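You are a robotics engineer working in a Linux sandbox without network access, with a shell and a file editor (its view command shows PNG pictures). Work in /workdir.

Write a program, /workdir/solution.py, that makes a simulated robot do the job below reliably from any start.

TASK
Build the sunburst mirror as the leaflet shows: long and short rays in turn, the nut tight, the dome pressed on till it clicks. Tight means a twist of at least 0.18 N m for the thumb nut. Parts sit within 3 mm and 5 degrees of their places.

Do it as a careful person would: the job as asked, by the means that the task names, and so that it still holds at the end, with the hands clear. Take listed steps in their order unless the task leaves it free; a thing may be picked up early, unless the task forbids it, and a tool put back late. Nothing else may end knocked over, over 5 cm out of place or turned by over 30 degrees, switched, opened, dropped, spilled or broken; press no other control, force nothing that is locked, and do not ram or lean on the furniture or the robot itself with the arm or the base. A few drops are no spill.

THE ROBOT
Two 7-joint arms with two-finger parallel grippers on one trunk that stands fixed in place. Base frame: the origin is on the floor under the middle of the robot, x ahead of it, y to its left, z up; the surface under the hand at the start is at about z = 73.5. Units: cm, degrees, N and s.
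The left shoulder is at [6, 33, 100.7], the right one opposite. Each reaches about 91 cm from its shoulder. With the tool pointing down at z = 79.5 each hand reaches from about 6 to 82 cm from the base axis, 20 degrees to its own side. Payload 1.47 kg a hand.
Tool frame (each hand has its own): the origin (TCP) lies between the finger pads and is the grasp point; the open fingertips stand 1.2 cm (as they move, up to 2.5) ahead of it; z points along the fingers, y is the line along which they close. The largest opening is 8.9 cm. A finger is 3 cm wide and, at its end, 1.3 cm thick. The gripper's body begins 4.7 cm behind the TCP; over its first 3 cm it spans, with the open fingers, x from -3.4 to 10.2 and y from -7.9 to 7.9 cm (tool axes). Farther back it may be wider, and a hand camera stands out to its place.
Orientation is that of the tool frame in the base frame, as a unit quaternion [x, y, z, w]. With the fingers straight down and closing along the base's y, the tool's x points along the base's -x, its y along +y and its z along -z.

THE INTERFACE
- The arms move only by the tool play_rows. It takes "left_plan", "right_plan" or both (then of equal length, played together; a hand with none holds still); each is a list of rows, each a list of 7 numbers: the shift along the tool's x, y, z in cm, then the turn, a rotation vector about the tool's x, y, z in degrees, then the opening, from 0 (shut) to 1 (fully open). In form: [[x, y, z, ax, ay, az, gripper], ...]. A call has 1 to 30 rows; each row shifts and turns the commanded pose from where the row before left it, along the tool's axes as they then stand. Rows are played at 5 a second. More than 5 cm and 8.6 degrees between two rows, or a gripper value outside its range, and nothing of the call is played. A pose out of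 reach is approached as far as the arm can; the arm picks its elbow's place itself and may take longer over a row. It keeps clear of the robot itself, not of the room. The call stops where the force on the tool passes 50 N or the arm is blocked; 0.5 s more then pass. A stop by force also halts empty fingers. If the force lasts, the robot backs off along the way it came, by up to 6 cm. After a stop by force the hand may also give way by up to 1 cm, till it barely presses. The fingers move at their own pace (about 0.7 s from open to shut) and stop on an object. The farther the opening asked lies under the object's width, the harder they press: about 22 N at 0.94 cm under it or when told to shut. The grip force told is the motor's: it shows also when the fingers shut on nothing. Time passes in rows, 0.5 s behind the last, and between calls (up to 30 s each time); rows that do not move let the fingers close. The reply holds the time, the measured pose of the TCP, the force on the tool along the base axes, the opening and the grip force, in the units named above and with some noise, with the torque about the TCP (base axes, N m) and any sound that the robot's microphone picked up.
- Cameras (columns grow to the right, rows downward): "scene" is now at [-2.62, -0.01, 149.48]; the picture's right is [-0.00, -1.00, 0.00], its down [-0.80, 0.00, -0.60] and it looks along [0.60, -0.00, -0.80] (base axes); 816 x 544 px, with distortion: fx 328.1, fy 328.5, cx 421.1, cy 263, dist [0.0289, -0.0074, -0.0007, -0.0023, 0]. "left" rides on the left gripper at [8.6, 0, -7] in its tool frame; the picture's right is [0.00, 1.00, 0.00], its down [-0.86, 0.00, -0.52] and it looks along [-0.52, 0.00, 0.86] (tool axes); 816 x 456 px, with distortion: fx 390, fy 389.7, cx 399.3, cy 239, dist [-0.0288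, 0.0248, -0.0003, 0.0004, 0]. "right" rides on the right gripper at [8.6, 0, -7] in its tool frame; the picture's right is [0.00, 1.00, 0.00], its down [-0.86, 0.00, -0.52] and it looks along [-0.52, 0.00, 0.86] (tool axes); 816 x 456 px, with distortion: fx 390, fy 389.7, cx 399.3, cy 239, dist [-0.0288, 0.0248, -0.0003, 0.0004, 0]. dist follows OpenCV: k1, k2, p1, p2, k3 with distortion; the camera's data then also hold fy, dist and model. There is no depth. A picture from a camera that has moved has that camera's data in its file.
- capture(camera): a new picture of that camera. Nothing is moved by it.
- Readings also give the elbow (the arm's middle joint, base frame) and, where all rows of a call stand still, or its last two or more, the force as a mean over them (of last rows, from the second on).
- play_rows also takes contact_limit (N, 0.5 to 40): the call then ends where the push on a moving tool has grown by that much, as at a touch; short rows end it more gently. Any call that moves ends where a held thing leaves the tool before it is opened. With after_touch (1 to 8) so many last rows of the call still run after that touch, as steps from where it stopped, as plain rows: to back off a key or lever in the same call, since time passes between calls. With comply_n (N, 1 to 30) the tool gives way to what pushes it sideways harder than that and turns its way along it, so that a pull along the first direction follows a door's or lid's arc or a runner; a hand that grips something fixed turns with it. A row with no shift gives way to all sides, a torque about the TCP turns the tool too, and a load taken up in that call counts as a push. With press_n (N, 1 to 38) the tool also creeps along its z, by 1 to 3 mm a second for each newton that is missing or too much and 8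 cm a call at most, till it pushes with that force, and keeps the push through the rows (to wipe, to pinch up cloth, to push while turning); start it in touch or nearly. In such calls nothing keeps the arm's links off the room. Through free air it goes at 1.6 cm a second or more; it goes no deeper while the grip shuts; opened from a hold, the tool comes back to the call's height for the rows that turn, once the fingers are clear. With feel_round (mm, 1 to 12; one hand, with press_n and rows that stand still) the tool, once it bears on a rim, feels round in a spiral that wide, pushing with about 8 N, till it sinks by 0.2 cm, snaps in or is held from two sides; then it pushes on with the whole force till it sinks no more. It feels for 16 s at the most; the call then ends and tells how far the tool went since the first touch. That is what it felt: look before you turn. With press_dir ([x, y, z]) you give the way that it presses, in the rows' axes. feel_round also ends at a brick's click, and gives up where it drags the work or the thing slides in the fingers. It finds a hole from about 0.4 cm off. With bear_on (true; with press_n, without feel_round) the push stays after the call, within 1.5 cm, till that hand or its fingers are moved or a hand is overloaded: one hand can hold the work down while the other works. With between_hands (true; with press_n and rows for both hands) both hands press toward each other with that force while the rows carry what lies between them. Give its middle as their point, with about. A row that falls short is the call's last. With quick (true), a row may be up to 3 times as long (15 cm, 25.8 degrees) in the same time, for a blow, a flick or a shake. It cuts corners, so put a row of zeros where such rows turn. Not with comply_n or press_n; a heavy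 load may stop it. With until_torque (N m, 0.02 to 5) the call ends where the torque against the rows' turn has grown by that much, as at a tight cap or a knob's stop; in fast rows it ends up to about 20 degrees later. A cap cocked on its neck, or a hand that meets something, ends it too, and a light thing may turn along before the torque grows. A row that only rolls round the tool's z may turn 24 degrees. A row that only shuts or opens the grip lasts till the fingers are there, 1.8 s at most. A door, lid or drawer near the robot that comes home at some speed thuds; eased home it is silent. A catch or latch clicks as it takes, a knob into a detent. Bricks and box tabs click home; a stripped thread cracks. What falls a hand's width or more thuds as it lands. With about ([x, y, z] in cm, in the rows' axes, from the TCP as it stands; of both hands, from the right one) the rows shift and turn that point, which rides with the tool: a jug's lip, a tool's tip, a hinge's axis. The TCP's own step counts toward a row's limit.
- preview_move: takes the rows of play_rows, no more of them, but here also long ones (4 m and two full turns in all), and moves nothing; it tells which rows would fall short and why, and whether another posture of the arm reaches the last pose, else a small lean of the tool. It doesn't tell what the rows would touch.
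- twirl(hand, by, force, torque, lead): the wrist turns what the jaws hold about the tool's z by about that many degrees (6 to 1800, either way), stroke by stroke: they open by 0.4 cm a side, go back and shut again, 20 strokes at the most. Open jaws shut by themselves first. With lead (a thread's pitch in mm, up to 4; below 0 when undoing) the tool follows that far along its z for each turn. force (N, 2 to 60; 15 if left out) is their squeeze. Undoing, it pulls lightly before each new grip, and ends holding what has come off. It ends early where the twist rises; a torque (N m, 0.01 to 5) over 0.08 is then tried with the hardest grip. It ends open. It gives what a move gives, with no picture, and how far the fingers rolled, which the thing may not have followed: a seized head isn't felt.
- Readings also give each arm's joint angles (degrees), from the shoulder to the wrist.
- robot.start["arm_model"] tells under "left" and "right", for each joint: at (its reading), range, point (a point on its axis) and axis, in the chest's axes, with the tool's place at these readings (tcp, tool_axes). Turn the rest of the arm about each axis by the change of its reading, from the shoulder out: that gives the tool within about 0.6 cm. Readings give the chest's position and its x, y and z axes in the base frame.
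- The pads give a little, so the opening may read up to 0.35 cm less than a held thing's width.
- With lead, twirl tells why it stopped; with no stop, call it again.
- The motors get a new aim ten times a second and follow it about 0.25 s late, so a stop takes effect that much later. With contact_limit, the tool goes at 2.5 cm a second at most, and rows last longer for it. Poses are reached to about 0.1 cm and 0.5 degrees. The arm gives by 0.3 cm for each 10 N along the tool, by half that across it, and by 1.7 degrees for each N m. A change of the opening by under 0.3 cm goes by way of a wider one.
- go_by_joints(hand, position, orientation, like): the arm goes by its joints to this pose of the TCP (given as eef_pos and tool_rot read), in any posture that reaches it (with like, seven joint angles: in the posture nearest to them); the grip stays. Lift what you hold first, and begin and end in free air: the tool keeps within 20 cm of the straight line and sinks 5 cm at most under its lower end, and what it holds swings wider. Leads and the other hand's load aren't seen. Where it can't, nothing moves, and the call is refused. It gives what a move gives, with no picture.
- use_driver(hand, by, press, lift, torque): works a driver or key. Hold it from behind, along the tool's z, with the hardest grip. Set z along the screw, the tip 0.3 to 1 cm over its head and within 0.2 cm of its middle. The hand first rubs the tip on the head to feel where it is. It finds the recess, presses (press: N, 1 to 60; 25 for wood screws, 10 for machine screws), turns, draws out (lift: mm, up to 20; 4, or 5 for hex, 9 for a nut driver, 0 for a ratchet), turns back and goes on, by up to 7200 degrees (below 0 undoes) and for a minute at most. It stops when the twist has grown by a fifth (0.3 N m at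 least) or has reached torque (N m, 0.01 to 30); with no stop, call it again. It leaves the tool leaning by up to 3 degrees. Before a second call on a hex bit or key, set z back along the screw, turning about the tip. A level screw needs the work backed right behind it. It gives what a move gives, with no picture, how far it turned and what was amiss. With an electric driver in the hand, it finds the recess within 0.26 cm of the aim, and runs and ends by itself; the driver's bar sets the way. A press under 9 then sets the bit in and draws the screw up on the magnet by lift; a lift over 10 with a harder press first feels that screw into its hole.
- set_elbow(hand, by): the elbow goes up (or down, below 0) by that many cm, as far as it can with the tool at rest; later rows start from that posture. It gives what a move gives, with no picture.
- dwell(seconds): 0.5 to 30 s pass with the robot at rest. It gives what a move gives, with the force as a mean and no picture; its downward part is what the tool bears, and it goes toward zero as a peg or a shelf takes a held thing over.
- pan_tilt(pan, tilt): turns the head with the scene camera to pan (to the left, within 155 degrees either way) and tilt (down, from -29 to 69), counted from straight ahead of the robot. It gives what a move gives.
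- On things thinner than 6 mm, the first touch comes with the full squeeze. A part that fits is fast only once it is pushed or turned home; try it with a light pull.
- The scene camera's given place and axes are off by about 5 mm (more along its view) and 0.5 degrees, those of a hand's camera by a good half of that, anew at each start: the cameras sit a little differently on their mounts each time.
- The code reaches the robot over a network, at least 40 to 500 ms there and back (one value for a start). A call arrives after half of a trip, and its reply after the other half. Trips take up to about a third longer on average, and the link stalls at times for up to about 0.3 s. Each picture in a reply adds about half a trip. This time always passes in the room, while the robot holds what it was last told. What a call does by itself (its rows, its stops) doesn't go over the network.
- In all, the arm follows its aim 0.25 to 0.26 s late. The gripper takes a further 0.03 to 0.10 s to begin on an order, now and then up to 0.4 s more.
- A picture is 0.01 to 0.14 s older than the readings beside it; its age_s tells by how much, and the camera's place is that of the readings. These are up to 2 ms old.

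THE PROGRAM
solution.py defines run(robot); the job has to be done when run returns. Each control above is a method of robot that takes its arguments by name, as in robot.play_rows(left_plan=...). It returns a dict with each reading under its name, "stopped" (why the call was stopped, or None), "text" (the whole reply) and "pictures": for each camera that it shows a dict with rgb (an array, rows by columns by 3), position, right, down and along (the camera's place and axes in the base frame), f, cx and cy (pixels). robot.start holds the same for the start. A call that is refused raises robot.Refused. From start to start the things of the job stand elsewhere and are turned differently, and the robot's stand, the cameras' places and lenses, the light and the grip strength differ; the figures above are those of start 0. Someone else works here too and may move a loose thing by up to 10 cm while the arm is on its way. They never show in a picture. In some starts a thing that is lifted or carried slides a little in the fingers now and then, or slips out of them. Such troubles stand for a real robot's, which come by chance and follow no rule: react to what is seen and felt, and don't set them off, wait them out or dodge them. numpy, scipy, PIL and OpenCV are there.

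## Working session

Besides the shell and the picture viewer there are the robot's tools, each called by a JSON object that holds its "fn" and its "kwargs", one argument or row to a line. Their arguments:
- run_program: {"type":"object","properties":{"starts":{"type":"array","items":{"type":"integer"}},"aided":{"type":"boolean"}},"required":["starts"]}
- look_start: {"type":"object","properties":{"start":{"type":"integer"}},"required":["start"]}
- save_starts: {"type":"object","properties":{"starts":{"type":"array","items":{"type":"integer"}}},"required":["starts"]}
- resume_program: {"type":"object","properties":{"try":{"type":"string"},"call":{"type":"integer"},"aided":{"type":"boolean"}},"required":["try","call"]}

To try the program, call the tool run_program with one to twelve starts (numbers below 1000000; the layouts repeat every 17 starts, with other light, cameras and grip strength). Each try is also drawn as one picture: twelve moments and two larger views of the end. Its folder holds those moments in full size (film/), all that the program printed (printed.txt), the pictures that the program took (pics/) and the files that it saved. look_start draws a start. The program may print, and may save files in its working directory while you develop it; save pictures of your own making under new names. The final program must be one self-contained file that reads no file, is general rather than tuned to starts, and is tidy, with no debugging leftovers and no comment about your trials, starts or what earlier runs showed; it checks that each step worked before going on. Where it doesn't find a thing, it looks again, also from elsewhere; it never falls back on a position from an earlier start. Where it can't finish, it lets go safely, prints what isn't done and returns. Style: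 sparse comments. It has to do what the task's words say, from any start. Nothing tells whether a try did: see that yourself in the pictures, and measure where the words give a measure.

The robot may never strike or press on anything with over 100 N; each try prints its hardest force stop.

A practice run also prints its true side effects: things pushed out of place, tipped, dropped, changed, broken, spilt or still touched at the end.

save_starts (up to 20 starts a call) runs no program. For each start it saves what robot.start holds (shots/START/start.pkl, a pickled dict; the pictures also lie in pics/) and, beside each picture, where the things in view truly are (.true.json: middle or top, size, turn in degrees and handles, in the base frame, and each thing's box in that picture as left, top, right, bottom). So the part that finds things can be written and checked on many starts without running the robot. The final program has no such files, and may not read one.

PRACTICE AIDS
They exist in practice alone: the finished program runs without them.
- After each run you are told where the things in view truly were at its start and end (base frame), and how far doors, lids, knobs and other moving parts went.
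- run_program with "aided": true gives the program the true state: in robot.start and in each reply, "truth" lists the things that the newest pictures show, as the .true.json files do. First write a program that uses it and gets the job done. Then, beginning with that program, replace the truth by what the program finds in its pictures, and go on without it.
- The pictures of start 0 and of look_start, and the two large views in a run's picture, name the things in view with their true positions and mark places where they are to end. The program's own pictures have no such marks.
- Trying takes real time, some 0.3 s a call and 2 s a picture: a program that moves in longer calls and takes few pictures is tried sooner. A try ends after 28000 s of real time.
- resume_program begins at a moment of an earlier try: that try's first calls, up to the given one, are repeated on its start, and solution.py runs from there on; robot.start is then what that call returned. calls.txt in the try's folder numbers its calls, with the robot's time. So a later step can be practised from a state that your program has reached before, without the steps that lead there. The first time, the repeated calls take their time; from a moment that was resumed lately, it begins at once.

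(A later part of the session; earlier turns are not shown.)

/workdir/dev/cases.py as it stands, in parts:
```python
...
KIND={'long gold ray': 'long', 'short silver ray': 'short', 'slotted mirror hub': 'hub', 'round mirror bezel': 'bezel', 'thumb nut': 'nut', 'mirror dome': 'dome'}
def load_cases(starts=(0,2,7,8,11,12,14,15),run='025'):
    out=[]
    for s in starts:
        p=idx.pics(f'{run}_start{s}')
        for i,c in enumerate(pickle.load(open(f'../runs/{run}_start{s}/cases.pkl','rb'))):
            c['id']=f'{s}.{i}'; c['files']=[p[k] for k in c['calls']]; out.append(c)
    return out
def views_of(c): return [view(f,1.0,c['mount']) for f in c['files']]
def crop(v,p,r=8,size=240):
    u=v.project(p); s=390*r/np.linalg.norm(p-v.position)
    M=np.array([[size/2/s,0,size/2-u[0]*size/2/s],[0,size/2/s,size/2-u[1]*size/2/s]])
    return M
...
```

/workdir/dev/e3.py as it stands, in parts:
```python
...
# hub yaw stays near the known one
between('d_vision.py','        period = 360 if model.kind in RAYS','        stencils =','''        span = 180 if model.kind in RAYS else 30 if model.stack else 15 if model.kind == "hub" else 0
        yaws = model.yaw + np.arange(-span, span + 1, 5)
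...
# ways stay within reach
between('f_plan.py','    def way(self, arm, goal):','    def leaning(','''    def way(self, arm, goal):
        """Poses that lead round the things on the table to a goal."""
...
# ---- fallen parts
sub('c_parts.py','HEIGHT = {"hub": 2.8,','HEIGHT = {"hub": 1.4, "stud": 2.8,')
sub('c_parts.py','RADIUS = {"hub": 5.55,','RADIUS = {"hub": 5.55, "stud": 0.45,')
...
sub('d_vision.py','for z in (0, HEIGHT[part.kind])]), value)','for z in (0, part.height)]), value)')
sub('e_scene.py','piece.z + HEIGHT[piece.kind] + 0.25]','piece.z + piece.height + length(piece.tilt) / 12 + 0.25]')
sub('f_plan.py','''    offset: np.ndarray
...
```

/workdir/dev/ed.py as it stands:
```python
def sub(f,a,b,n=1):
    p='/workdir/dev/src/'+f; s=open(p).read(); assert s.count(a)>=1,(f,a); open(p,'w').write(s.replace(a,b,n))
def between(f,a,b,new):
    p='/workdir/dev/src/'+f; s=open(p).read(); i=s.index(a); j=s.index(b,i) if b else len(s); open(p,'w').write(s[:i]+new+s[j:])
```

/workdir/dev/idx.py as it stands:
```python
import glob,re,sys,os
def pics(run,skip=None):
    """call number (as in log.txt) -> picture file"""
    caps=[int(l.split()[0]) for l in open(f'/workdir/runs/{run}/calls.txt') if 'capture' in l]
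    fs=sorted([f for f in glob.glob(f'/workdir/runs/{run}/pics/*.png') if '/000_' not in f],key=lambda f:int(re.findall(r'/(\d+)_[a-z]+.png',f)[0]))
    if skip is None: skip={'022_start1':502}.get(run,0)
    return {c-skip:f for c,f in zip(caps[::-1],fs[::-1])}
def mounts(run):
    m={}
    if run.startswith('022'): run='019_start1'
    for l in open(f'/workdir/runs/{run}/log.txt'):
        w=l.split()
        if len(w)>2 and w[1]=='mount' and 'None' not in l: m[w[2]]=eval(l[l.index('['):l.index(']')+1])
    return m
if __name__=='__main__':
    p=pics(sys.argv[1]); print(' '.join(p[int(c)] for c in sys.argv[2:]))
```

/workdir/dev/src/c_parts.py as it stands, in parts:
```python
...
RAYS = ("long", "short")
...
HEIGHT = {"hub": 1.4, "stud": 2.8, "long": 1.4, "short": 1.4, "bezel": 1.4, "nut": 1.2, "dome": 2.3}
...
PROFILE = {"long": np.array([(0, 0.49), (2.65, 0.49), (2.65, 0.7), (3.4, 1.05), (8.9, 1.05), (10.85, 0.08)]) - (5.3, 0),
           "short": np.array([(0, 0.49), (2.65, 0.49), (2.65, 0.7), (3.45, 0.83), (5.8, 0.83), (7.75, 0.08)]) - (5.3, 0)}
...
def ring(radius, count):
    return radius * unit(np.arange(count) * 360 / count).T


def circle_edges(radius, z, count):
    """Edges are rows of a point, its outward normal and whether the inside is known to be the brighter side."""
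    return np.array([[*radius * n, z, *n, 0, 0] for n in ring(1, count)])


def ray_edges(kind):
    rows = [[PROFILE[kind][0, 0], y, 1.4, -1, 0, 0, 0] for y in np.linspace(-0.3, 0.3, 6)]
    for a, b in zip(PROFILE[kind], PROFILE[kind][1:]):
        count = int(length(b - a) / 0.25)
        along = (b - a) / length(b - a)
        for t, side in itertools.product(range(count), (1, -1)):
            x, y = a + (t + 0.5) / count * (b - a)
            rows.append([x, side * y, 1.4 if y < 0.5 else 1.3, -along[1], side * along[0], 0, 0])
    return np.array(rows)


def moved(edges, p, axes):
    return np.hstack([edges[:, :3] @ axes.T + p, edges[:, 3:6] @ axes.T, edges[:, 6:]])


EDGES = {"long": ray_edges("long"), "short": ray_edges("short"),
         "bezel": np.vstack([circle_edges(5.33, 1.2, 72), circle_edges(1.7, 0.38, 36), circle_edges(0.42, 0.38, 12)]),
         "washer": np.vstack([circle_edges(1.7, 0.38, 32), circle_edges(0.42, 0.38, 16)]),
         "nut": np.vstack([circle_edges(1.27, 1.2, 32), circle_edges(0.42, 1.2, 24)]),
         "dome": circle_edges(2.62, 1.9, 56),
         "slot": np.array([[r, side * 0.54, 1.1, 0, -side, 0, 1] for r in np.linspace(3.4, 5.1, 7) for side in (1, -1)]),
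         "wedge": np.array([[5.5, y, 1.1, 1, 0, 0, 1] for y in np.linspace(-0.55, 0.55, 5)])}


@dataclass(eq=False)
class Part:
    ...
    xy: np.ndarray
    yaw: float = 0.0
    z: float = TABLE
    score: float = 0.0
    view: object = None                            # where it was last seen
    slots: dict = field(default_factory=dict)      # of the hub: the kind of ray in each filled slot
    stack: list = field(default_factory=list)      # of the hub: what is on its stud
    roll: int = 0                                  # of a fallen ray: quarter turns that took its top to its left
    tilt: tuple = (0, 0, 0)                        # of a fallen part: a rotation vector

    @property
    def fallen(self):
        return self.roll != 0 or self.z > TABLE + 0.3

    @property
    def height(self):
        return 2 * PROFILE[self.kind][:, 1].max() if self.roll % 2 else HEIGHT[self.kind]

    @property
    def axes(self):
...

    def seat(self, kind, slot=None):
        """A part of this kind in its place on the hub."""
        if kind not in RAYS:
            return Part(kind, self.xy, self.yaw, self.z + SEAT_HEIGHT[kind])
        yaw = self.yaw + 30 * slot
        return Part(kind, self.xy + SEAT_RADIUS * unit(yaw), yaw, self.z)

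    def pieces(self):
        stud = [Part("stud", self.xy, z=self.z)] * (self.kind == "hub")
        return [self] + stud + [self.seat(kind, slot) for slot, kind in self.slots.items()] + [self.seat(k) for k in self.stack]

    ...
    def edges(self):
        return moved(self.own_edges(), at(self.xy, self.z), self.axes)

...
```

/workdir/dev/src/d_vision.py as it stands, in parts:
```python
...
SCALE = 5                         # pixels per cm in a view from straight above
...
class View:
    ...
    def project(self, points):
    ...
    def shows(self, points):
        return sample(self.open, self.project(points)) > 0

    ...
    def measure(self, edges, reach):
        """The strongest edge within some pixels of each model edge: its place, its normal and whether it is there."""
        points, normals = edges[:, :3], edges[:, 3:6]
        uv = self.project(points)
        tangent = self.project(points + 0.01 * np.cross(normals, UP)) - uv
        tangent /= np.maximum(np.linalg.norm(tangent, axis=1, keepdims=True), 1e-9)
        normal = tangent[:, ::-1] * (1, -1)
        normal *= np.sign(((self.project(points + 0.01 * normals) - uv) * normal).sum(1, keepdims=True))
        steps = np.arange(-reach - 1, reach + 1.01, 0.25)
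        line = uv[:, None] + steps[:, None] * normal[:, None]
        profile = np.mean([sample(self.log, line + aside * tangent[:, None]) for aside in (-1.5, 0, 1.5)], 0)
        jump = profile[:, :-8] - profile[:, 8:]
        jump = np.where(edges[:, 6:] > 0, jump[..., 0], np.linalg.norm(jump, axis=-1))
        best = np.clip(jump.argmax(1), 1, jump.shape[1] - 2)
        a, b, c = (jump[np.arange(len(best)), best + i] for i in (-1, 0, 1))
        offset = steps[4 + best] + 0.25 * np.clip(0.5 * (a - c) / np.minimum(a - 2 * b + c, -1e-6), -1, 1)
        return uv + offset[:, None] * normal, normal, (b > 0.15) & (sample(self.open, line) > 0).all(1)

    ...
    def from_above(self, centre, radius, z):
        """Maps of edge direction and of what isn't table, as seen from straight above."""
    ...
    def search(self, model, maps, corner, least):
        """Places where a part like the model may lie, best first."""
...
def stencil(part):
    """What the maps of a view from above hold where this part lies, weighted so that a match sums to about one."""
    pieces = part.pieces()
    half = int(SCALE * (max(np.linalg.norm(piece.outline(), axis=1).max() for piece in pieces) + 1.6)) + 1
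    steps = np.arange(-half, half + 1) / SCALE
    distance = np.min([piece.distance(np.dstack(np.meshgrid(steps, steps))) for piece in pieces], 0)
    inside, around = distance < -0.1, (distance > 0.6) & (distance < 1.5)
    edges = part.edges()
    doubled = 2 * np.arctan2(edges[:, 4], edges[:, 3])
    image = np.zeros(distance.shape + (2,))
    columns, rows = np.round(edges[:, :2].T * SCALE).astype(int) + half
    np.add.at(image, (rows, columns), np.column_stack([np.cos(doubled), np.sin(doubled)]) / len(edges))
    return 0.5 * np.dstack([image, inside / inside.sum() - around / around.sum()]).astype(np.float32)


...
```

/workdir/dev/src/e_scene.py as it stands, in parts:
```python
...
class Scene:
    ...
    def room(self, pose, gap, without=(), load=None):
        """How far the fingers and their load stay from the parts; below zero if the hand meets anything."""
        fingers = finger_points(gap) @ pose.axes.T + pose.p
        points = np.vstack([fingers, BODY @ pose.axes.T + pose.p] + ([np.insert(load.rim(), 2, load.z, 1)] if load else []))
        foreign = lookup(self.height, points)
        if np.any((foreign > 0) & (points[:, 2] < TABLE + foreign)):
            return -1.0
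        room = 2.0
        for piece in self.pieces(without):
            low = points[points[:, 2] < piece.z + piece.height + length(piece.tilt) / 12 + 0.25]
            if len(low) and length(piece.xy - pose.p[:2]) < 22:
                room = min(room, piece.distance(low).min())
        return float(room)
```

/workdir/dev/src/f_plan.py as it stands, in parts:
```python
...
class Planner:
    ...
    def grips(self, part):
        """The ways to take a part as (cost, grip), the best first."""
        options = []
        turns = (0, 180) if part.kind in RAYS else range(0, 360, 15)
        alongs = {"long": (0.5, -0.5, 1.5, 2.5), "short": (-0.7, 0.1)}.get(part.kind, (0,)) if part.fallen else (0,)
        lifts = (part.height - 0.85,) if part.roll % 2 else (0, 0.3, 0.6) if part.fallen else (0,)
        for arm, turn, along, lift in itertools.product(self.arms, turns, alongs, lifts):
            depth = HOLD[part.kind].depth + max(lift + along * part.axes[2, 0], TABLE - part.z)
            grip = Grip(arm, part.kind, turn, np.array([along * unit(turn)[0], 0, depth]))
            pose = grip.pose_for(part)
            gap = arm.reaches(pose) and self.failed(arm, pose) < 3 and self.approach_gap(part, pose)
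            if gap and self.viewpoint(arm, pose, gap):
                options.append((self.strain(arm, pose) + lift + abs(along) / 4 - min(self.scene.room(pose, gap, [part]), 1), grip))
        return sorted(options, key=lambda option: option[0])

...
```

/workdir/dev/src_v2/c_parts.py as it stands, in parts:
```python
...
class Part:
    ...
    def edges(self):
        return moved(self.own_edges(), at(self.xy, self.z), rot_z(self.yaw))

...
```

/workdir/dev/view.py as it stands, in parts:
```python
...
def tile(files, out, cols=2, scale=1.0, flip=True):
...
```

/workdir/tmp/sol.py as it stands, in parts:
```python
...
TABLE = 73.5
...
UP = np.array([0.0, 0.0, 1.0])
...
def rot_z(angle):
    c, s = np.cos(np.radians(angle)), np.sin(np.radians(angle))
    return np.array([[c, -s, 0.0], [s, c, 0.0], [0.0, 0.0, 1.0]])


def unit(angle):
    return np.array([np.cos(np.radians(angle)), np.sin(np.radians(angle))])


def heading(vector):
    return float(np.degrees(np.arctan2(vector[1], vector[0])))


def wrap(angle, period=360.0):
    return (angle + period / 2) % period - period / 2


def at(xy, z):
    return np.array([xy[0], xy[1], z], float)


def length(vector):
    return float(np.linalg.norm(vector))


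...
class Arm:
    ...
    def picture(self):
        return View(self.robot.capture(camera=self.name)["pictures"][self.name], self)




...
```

View /workdir/tmp/a.png

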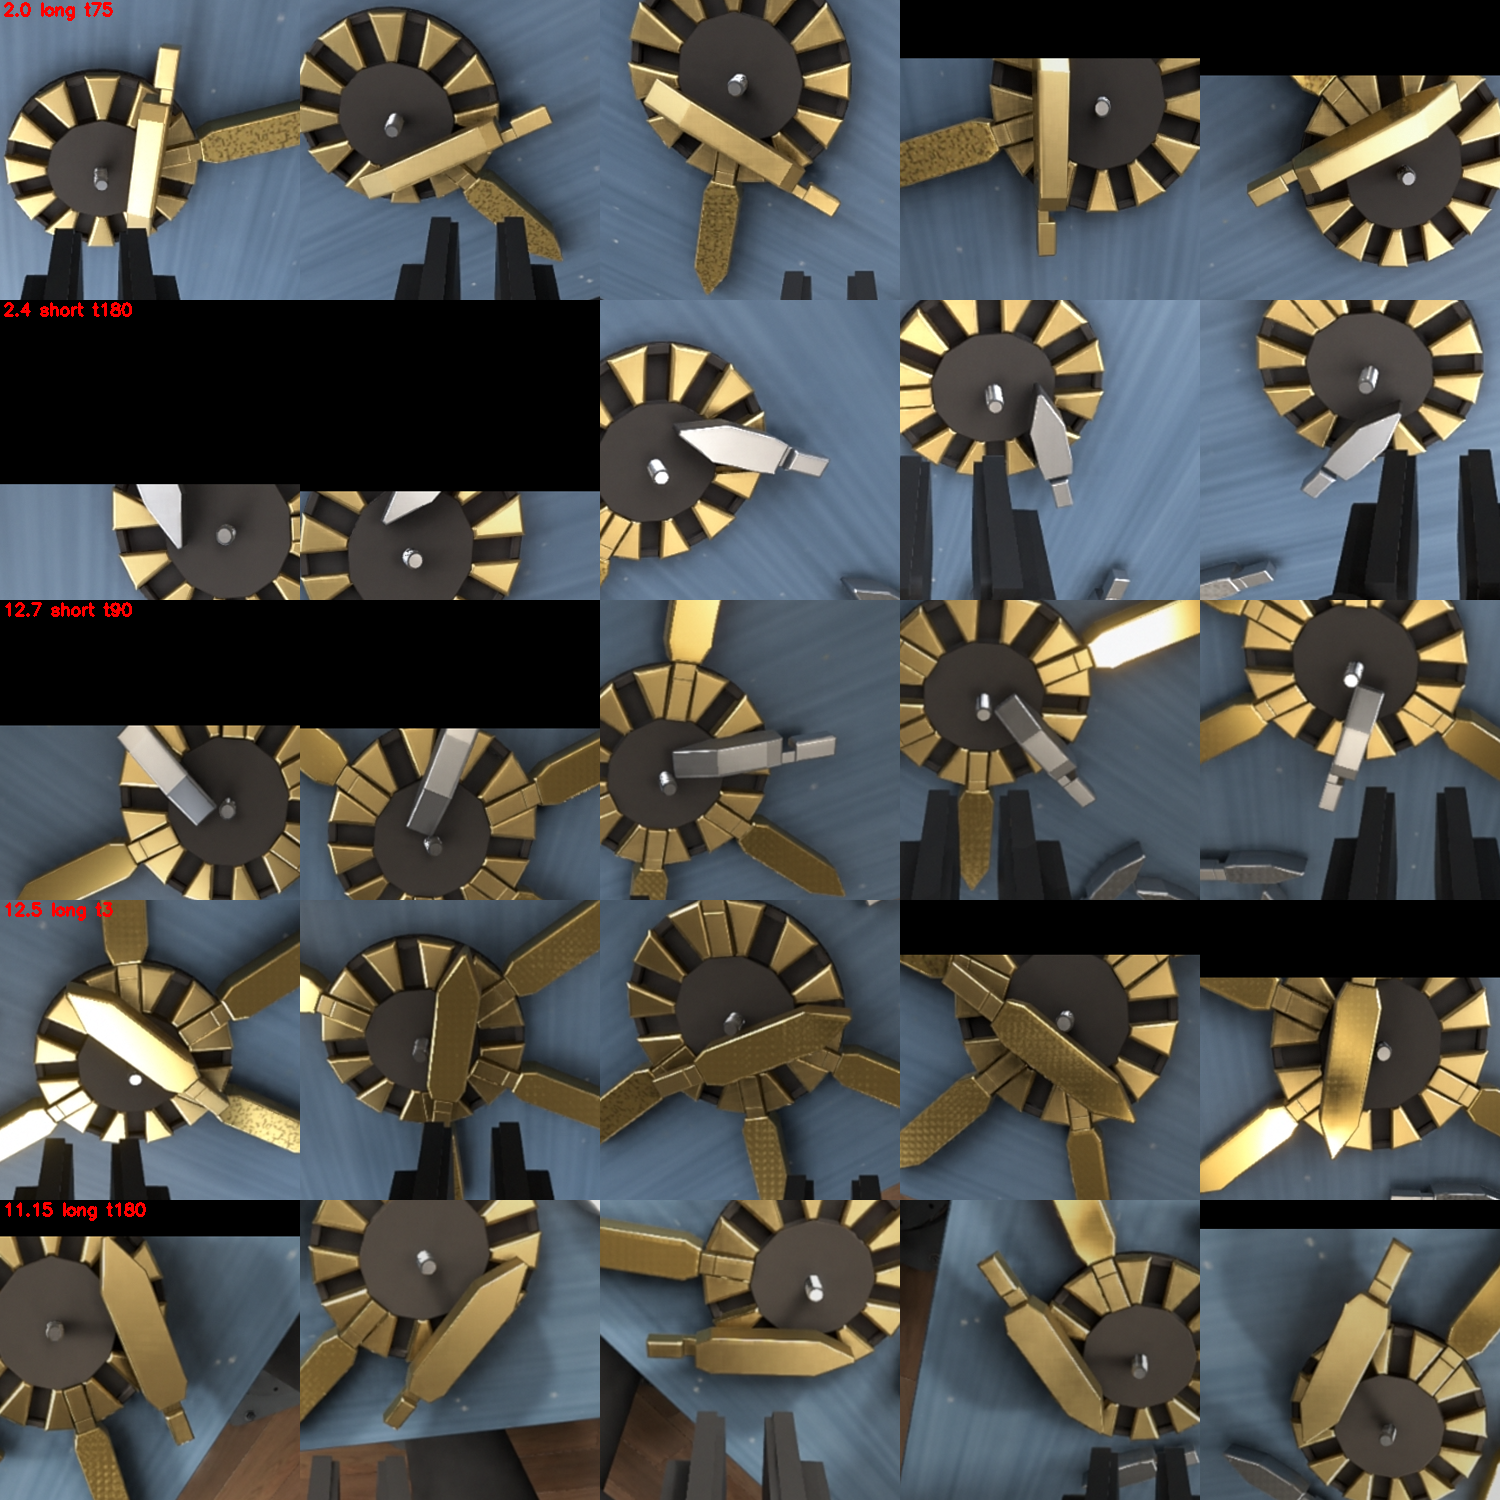

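```bash
cd /workdir/dev; cp -r src src_v3; python3 cases.py ../tmp/a.png 7.10 14.5 0.12 15.15 2.23 2.19;  cat t_scene.py | head -50
```

```text
from off import *
def mapimg(sc,extra=()):
    h=sc.height; im=cv2.applyColorMap(np.clip(h*8.5,0,255).astype(np.uint8),cv2.COLORMAP_JET); im[h==0]=230; im[sc.inside<0]=120
    im=cv2.resize(im,None,fx=2,fy=2,interpolation=0)
    for p in list(sc.pieces())+list(extra):
        cv2.fillPoly(im,[np.round((p.outline()-GRID[0,0])*4)[:,::-1].astype(np.int32)],{'long':(0,170,220),'short':(150,150,150),'hub':(0,0,0),'stud':(90,90,90),'bezel':(0,200,0),'nut':(0,0,255),'dome':(255,0,255)}[p.kind])
    return im[::-1,::-1].copy()
if __name__=='__main__':
  for s in map(int,sys.argv[1:]):
    T=true_parts(s); t0=time.time(); sc=Scene(); sc.observe(*survey(s))
    miss=[(t.kind,t.xy) for t in T if not sc.nearest(t,1.5)]
    extra=[(p.kind,p.xy,round(p.score,2)) for p in sc.parts if not any(t.kind==p.kind and length(t.xy-p.xy)<1.5 for t in T)]
    print(s,round(time.time()-t0),'miss',miss,'extra',extra,flush=True)
    im=mapimg(sc); cv2.putText(im,str(s),(5,20),0,.7,(255,255,255),2); cv2.imwrite(f'../tmp/map{s}.png',im)
    for p in sc.parts: p.view=None
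    pickle.dump(sc,open(f'../tmp/scene{s}.pkl','wb'))
```

View /workdir/tmp/a.png

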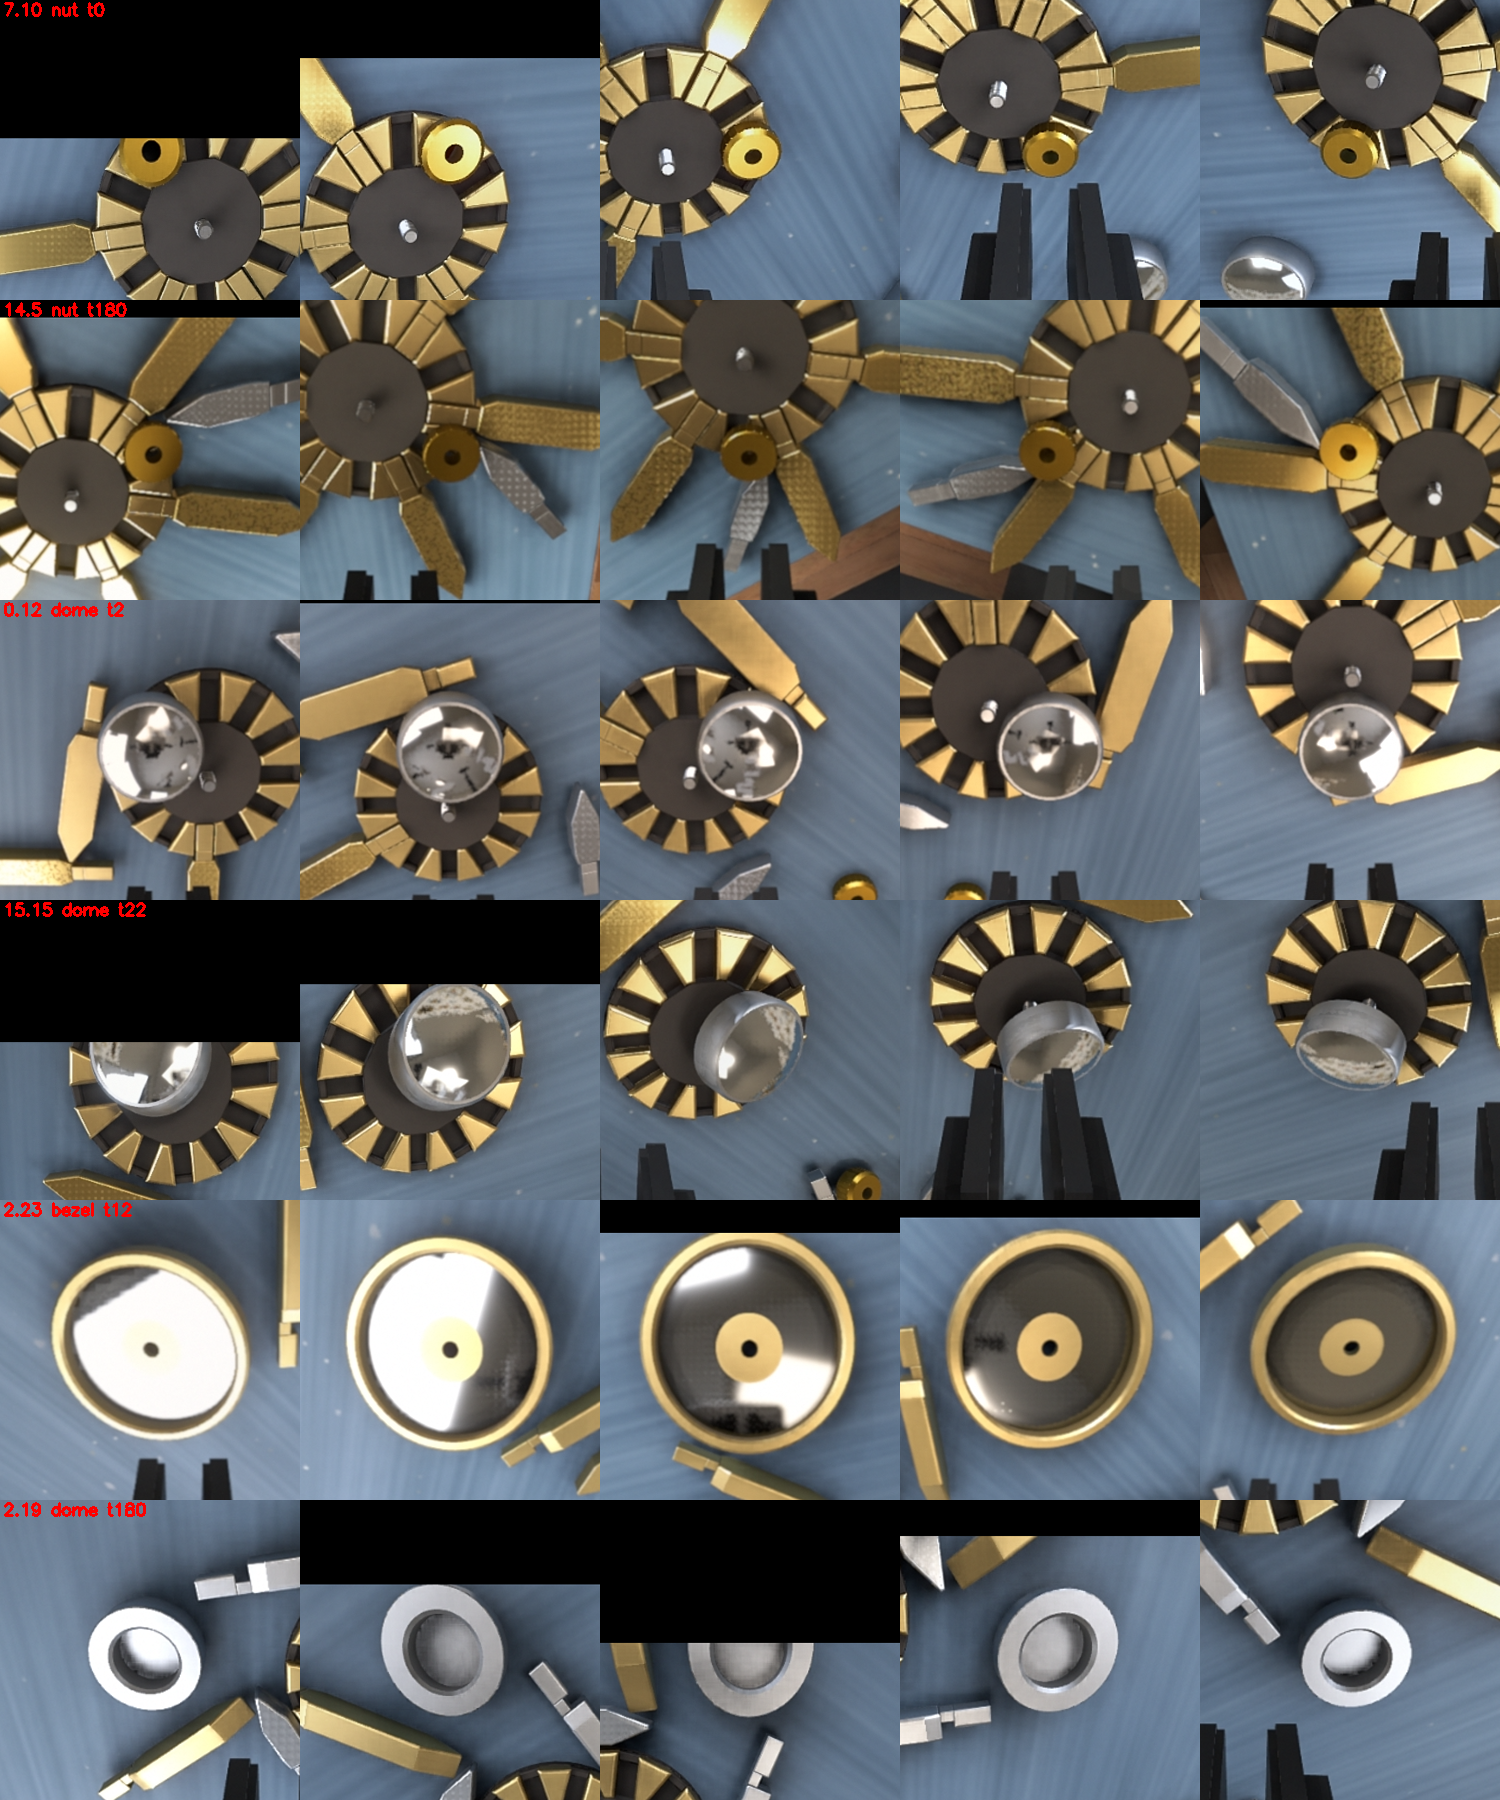

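```bash
cd /workdir/dev; cat > e4.py <<'E'
from ed import *
f='c_parts.py'
between(f,'def circle_edges','@dataclass(eq=False)','''def circle_edges(radius, z, count):
    """Edges are rows of a point, its tangent and whether the left side is known to be the brighter one."""
    return np.array([[radius * x, radius * y, z, -y, x, 0, 0] for x, y in ring(1, count)])


def ray_edges(kind):
    rows = [[PROFILE[kind][0, 0], y, 1.4, 0, 1, 0, 0] for y in np.linspace(-0.3, 0.3, 6)]
    for a, b in zip(PROFILE[kind], PROFILE[kind][1:]):
        count = int(length(b - a) / 0.25)
        along = (b - a) / length(b - a)
        for t, side in itertools.product(range(count), (1, -1)):
            x, y = a + (t + 0.5) / count * (b - a)
            rows.append([x, side * y, 1.4 if y < 0.5 else 1.3, along[0], side * along[1], 0, 0])
    return np.array(rows)


def moved(edges, p, axes):
    return np.hstack([edges[:, :3] @ axes.T + p, edges[:, 3:6] @ axes.T, edges[:, 6:]])


EDGES = {"long": ray_edges("long"), "short": ray_edges("short"),
         "bezel": np.vstack([circle_edges(5.33, 1.2, 72), circle_edges(1.7, 0.38, 36), circle_edges(0.42, 0.38, 12)]),
         "washer": np.vstack([circle_edges(1.7, 0.38, 32), circle_edges(0.42, 0.38, 16)]),
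         "nut": np.vstack([circle_edges(1.27, 1.2, 32), circle_edges(0.42, 1.2, 24)]),
         "dome": circle_edges(2.62, 1.9, 56),
         "slot": np.array([[r, side * 0.54, 1.1, side, 0, 0, 1] for r in np.linspace(3.4, 5.1, 7) for side in (1, -1)]),
         "wedge": np.array([[5.5, y, 1.1, 0, 1, 0, 1] for y in np.linspace(-0.55, 0.55, 5)])}


''')
sub(f,'''    tilt: tuple = (0, 0, 0)                        # of a fallen part: a rotation vector
''','''    pitch: float = 0.0                             # of a fallen part: how it slopes up toward its yaw
''')
between(f,'''    @property
    def axes(self):''','    def seat','')
sub(f,'at(self.xy, self.z), self.axes)','at(self.xy, self.z), rot_z(self.yaw))')
sub(f,'self.z > TABLE + 0.3','self.z > TABLE + 0.3 or self.pitch != 0')
f='d_vision.py'
between(f,'        points, normals = edges[:, :3]','        steps = np.arange(-reach','''        uv = self.project(edges[:, :3])
        tangent = self.project(edges[:, :3] + 0.01 * edges[:, 3:6]) - uv
        tangent /= np.maximum(np.linalg.norm(tangent, axis=1, keepdims=True), 1e-9)
        normal = tangent[:, ::-1] * (-1, 1)
''')
sub(f,'doubled = 2 * np.arctan2(edges[:, 4], edges[:, 3])','doubled = 2 * np.arctan2(edges[:, 4], edges[:, 3]) + np.pi')
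sub('e_scene.py','length(piece.tilt) / 12','abs(piece.pitch) / 12')
sub('f_plan.py','along * part.axes[2, 0]','along * np.sin(np.radians(part.pitch))')
E
python3 e4.py; cat > src/e_search.py <<'E'


# ---------------------------------------------------------------- parts that have fallen, and may lie any way up on anything

def prism_edges(corners, low, high):
    """Edges of a prism over a counterclockwise outline, each with the normals of the two faces that meet there."""
    sides = np.roll(corners, -1, 0) - corners
    normals = [at(unit(heading(side) - 90), 0) for side in sides]
    rows = []
    for i, (corner, side) in enumerate(zip(corners, sides)):
        for a, b, face in ((at(corner, low), at(corner + side, low), -UP), (at(corner, high), at(corner + side, high), UP),
                           (at(corner, low), at(corner, high), normals[i - 1])):
            count = int(length(b - a) / 0.25)
            rows += [[*a + (t + 0.5) / count * (b - a), *(b - a) / length(b - a), 0, *face, *normals[i]] for t in range(count)]
    return np.array(rows)


def solid_edges(kind):
    """A part's edges about its middle."""
    if kind not in RAYS:
        edges = np.hstack([EDGES[kind], np.tile(UP, (len(EDGES[kind]), 2))])
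    else:
        blade = PROFILE[kind][2:]
        tang = np.array([(0, 0.6), (1.95, 0.6), (1.95, 1.0), (2.65, 1.0), (2.65, 1.4), (0, 1.4)]) + (PROFILE[kind][0, 0], 0)
        edges = np.vstack([prism_edges(np.vstack([blade * (1, -1), blade[::-1]]), 0.02, 1.35),
                           prism_edges(tang, -0.49, 0.49)[:, [0, 2, 1, 3, 5, 4, 6, 7, 9, 8, 10, 12, 11]]])
    edges[:, 2] -= HEIGHT[kind] / 2
    return edges


def attitude(yaw, pitch, roll):
    return Rotation.from_euler("ZYX", np.stack([yaw, -pitch, -roll], -1), degrees=True).as_matrix()


def facing(edges, axes, toward):
    """The edges that can be seen from a direction."""
    return edges[np.maximum(edges[:, 7:10] @ axes.T @ toward, edges[:, 10:] @ axes.T @ toward) > 0.1 * length(toward)]


class Search:
    """Several views of one place, gathered into a volume of edges that the known parts don't account for."""
    RADIUS, STEP, LAYERS = 16, 0.3, 19

    def __init__(self, views, centre, known):
        self.views, self.centre, self.known = views, centre, known
        edges, empty = [], []
        for z in TABLE + self.STEP * np.arange(self.LAYERS):
            maps, corners = zip(*(view.from_above(centre, self.RADIUS, z) for view in views))
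            maps = np.array(maps)
            edges.append(maps[..., :2].sum(0) / np.maximum(maps.any(-1).sum(0), 2.5)[..., None])
            empty.append(np.clip(np.clip(-2 * maps[..., 2], 0, 1).sum(0) / 1.5, 0, 1))
        self.edges, self.empty = np.array(edges), np.array(empty)
        self.origin = at(corners[0], TABLE)
        steps = np.arange(self.edges.shape[1]) / SCALE
        grid = corners[0] + np.dstack(np.meshgrid(steps, steps))
        for piece in known:
            distance, top = piece.distance(grid), piece.z + piece.height - TABLE
            self.edges[:int((top + 0.4) / self.STEP) + 1, distance < 0.35] = 0
            self.empty[:int((top - 0.3) / self.STEP) + 1, distance < -0.1] = 1
        self.empty[0] = 1

    def cells(self, points):
        index = np.round((points - self.origin) * (SCALE, SCALE, 1 / self.STEP)).astype(int)
        return tuple(np.clip(index[..., i], 0, size - 1) for i, size in zip((2, 1, 0), self.empty.shape))

    def core(self, kind):
        """Points well inside a part."""
        if kind in RAYS:
            return np.linspace((-2.4, 0, 0), (PROFILE[kind][-1, 0] - 0.8, 0, 0), 10)
        return np.insert(ring(0.75 * RADIUS[kind], 10), 2, 0, 1)

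    def guesses(self, kind, roll):
        """Rough poses (x, y, z, yaw, pitch, roll) that match the volume, found by a narrowing random search."""
        rolled = attitude(0, 0, roll)
        edges = moved(facing(solid_edges(kind), rolled, UP), 0, rolled)
        edges = edges[abs(edges[:, 5]) < 0.5][::2].astype(np.float32)
        points = np.vstack([edges[:, :3], self.core(kind)])
        phase = np.exp(-2j * np.arctan2(edges[:, 4], edges[:, 3]))
        rng = np.random.default_rng(0)
        poses = rng.uniform((-14, -14, 0.6, -180, -30), (14, 14, 3.8, 180, 30), (150000, 5)) + (*self.centre, TABLE, 0, 0)
        poses = poses[self.empty[self.cells(poses[:, :3])] < 0.9][:12000]
        for blur in (2.0, 2.0, 1.5, 1.5, 1.0, 1.0, 0.7, 0.7):
            volume = ndimage.gaussian_filter(self.edges, (blur / 3, blur, blur, 0)) @ (1, 1j)
            cells = self.cells(points @ attitude(poses[:, 3], poses[:, 4], np.zeros(len(poses))).transpose(0, 2, 1) + poses[:, None, :3])
            match = -(volume[cells][:, :len(edges)] @ phase * np.exp(-2j * np.radians(poses[:, 3]))).real / len(edges)
            poses = poses[np.argsort(0.3 / blur * self.empty[cells][:, len(edges):].mean(1) - match)]
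            best = self.distinct(poses, (1.5, 1.5, 9, 30 if kind in RAYS else 999))[:int(60 * blur ** 2)]
            poses = np.repeat(best, 6000 // len(best), 0)
            poses = np.vstack([best, poses + blur * rng.normal(0, (0.15, 0.15, 0.15, 2.5, 2.5), poses.shape)])
        return np.insert(self.distinct(best, (3, 3, 9, 60 if kind in RAYS else 999))[:3], 5, roll, 1)

    @staticmethod
    def distinct(poses, sizes):
        _, first = np.unique(np.floor(np.column_stack([poses[:, :3], poses[:, 3] % 360]) / sizes), axis=0, return_index=True)
        return poses[np.sort(first)]

    def fit(self, kind, pose):
        """The pose moved onto the edges in all views, and the share of them that agree."""
        solid, start = solid_edges(kind), pose

        def misfit(x):
            axes = attitude(*x[3:])
            return np.concatenate([view.misfit(moved(edges, x[:3], axes), m) for view, edges, m in sights] + [0.05 * (x - start)])

        for reach in (6, 4, 3):
            axes, sights = attitude(*pose[3:]), []
            for view in self.views:
                edges = facing(solid, axes, view.position - pose[:3])[:, :7]
                sights.append((view, edges, view.measure(moved(edges, pose[:3], axes), reach)))
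            pose = least_squares(misfit, pose, loss="cauchy", f_scale=0.7, x_scale=(1, 1, 1, 15, 15, 40), max_nfev=8).x
        axes = attitude(*pose[3:])
        visible = sum(view.shows(moved(edges, pose[:3], axes)[:, :3]).sum() for view, edges, _ in sights)
        agreeing = np.sum(abs(misfit(pose)[:-6]) < 1.0) / max(visible, 1.2 * len(sights[0][1]))
        return pose, agreeing - self.empty[self.cells(self.core(kind) @ axes.T + pose[:3])].mean()

    def find(self, kind):
        """The likeliest pose of one such part that isn't known yet."""
        fits = [self.fit(kind, pose) for roll in ((0, 90, 180, 270) if kind in RAYS else (0,)) for pose in self.guesses(kind, roll)]
        self.fits = sorted(fits, key=lambda fit: -fit[1])
        pose, score = self.fits[0]
        axes = attitude(*pose[3:])
        part = Part(kind, pose[:2], pose[3], roll=round(pose[5] / 90) % 4 if kind in RAYS else 0, pitch=pose[4], score=score)
        if kind not in RAYS:
            part.yaw, part.pitch = heading(-axes[:, 2]), np.degrees(np.arccos(axes[2, 2]))
        part.z = pose[2] - part.height / 2
        return replace(part, z=TABLE, pitch=0) if part.z < TABLE + 0.25 and abs(part.pitch) < 5 else part
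E
cat > t_fall.py <<'E'
from cases import *
def known_of(c):
    ps=[]
    for d in c['known']:
        d=dict(d); d.pop('tilt',None); ps.append(Part(**d))
    return ps
def from_truth(t):
    k=KIND[t['name']]; back=(PROFILE[k][0,0]+PROFILE[k][-1,0])/2 if k in RAYS else 0
    roll=(1 if 50<t['tilt']<130 else 2 if t['tilt']>=130 else 0) if k in RAYS else 0
    p=Part(k,np.array(t['centre'][:2])-back*unit(t['yaw']),t['yaw'],roll=roll); p.z=max(t['centre'][2]-p.height/2,TABLE); return p
def test(c,pic=None):
    V=views_of(c); t0=time.time(); m=c['mine']
    known=[q for p in known_of(c) if p.kind=='hub' for q in p.pieces()]
    known+=[from_truth(t) for t in c['truth'] if t is not m and t['centre']!=m['centre'] and KIND[t['name']]!='hub']
    S=Search(V,c['xy'],known); p=S.find(c['kind']); T=from_truth(m)
    d=p.xy-T.xy; ok=length(d)<0.8 and (p.kind not in RAYS or (abs(wrap(p.yaw-T.yaw))<12 and (p.roll if p.roll<3 else 1)==T.roll))
    other=next((s for x,s in S.fits if length(x[:2]-p.xy)>1.5 or abs(wrap(x[3]-p.yaw))>30 and p.kind in RAYS),-1)
    otherroll=next((s for x,s in S.fits if round(x[5]/90)%4!=p.roll),-1)
    print('OK ' if ok else 'BAD',c['id'],c['kind'],f"t{m['tilt']} off{length(T.xy-c['xy']):.0f} v{len(V)} | s{p.score:.2f} o{other:.2f} r{otherroll:.2f} d{length(d):.1f} dz{p.z-T.z:.1f} z{p.z-TABLE:.1f} roll{p.roll} pitch{p.pitch:.0f} {time.time()-t0:.0f}s",flush=True)
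    if pic is not None:
        x=S.fits[0][0]; A=attitude(*x[3:]); row=[]
        for v in V:
            M=crop(v,np.array(m['centre']),size=300); im=cv2.warpAffine(v.picture['rgb'][:,:,::-1].copy(),M,(300,300),flags=cv2.INTER_CUBIC)
            for u in v.project(moved(facing(solid_edges(p.kind),A,v.position-x[:3]),x[:3],A)[:,:3])@M[:,:2].T+M[:,2]:
                if abs(u).max()<1000: cv2.circle(im,(int(u[0]),int(u[1])),1,(0,255,0) if ok else (0,0,255),-1)
            row.append(im)
        row+=[np.zeros((300,300,3),np.uint8)]*(5-len(row)); cv2.putText(row[0],c['id'],(3,15),0,.55,(0,0,255),2); pic.append(np.hstack(row))
if __name__=='__main__':
    C=load_cases(); a=sys.argv[1:]
    if a[0]=='all':
        for c in [c for c in C if c['tag'].startswith('drop') or c['mine']['tilt']>50 and int(c['id'].split('.')[1])%3==0][int(a[1])::2]: test(c)
    else:
        pic=[]; C={c['id']:c for c in C}
        for k in a: test(C[k],pic)
        cv2.imwrite('../tmp/a.png',np.vstack(pic))
E
python3 t_scene.py 3 9; python3 t_fall.py 2.0 2.4 12.7 12.5 11.15
```

```text
3 21 miss [] extra []
9 19 miss [] extra []
OK  2.0 long t75 off4 v5 | s0.66 o0.48 r0.48 d0.0 dz0.0 z1.4 roll1 pitch1 12s
OK  2.4 short t180 off8 v5 | s0.57 o0.38 r0.55 d0.1 dz0.0 z1.2 roll2 pitch-2 10s
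OK  12.7 short t90 off6 v5 | s0.54 o0.44 r0.51 d0.1 dz0.1 z1.3 roll1 pitch2 8s
OK  12.5 long t3 off4 v5 | s0.56 o0.31 r0.48 d0.0 dz0.1 z1.4 roll0 pitch1 11s
OK  11.15 long t180 off5 v5 | s0.72 o0.54 r0.64 d0.1 dz0.1 z1.3 roll2 pitch-1 11s
```

```bash
cd /workdir/dev; export OMP_NUM_THREADS=1 OPENBLAS_NUM_THREADS=1; (python3 t_fall.py all 0 > ../tmp/f0.txt 2>&1 &) ; python3 t_fall.py all 1 > ../tmp/f1.txt 2>&1; sleep 10; cat ../tmp/f0.txt ../tmp/f1.txt | grep -c OK; cat ../tmp/f0.txt ../tmp/f1.txt | grep -v OK;  cat ../tmp/f0.txt ../tmp/f1.txt | grep OK | sort -t'|' -k2 | head -25
```

```text
95
BAD 2.20 long t180 off27 v5 | s0.17 o-0.08 r0.08 d24.4 dz1.2 z1.2 roll0 pitch17 11s
BAD 8.9 long t40 off1 v5 | s0.24 o0.23 r0.23 d13.1 dz-1.8 z0.5 roll1 pitch19 12s
BAD 11.20 long t20 off5 v5 | s0.13 o0.12 r0.12 d7.1 dz-2.1 z1.8 roll3 pitch-6 13s
BAD 8.3 short t47 off7 v5 | s0.48 o0.22 r0.41 d0.1 dz-0.5 z1.5 roll3 pitch-13 11s
OK  11.18 bezel t17 off1 v5 | s0.39 o-1.00 r-1.00 d0.1 dz0.2 z2.5 roll0 pitch17 6s
OK  12.18 dome t180 off8 v5 | s0.39 o-1.00 r-1.00 d0.3 dz0.1 z0.1 roll0 pitch10 5s
OK  15.15 dome t22 off7 v5 | s0.39 o-1.00 r-1.00 d0.6 dz-1.2 z0.8 roll0 pitch15 5s
OK  14.6 nut t180 off0 v5 | s0.43 o0.31 r-1.00 d0.1 dz0.2 z0.2 roll0 pitch6 4s
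OK  0.8 short t90 off7 v5 | s0.52 o0.39 r0.44 d0.1 dz0.0 z0.0 roll3 pitch0 11s
OK  11.2 long t1 off7 v5 | s0.53 o0.34 r0.42 d0.1 dz-0.0 z1.3 roll0 pitch2 12s
OK  2.14 long t3 off2 v5 | s0.54 o0.08 r0.51 d0.1 dz0.0 z1.2 roll0 pitch2 11s
OK  15.9 short t90 off1 v5 | s0.54 o0.37 r0.52 d0.1 dz0.0 z0.0 roll1 pitch0 12s
OK  12.7 short t90 off6 v5 | s0.54 o0.44 r0.51 d0.1 dz0.1 z1.3 roll1 pitch2 12s
OK  14.5 nut t180 off3 v5 | s0.55 o-0.22 r-1.00 d0.2 dz0.1 z1.3 roll0 pitch10 4s
OK  12.19 long t180 off9 v5 | s0.55 o0.44 r0.52 d0.1 dz0.0 z0.0 roll2 pitch0 14s
OK  0.12 dome t2 off1 v5 | s0.56 o0.24 r-1.00 d0.1 dz-0.1 z1.2 roll0 pitch0 5s
OK  11.17 short t0 off8 v5 | s0.56 o0.27 r0.44 d0.1 dz0.0 z0.0 roll0 pitch0 10s
OK  12.5 long t3 off4 v5 | s0.56 o0.31 r0.48 d0.0 dz0.1 z1.4 roll0 pitch1 11s
OK  7.12 long t114 off6 v5 | s0.56 o0.37 r0.37 d0.0 dz0.1 z1.5 roll3 pitch-22 11s
OK  15.2 short t90 off3 v5 | s0.56 o0.40 r0.52 d0.0 dz0.0 z0.0 roll1 pitch0 12s
OK  11.9 short t24 off2 v5 | s0.57 o0.37 r0.37 d0.1 dz-0.4 z0.6 roll0 pitch-15 10s
OK  2.4 short t180 off8 v5 | s0.57 o0.38 r0.55 d0.1 dz0.0 z1.2 roll2 pitch-2 9s
OK  15.21 short t17 off2 v5 | s0.58 o0.23 r0.48 d0.0 dz0.4 z1.1 roll0 pitch15 11s
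OK  0.11 short t180 off1 v5 | s0.58 o0.37 r0.52 d0.0 dz0.0 z0.0 roll2 pitch0 12s
OK  12.9 short t90 off0 v5 | s0.58 o0.40 r0.42 d0.1 dz0.0 z0.0 roll1 pitch0 11s
OK  14.9 short t90 off1 v5 | s0.58 o0.42 r0.57 d0.1 dz0.0 z0.0 roll1 pitch0 12s
OK  12.14 long t0 off5 v5 | s0.58 o0.45 r0.51 d0.0 dz0.0 z1.4 roll0 pitch0 15s
OK  11.11 long t160 off2 v5 | s0.59 o0.28 r0.54 d0.1 dz0.2 z0.9 roll2 pitch-8 12s
OK  11.1 short t5 off5 v5 | s0.59 o0.40 r0.48 d0.0 dz-0.1 z0.6 roll0 pitch-4 11s
```

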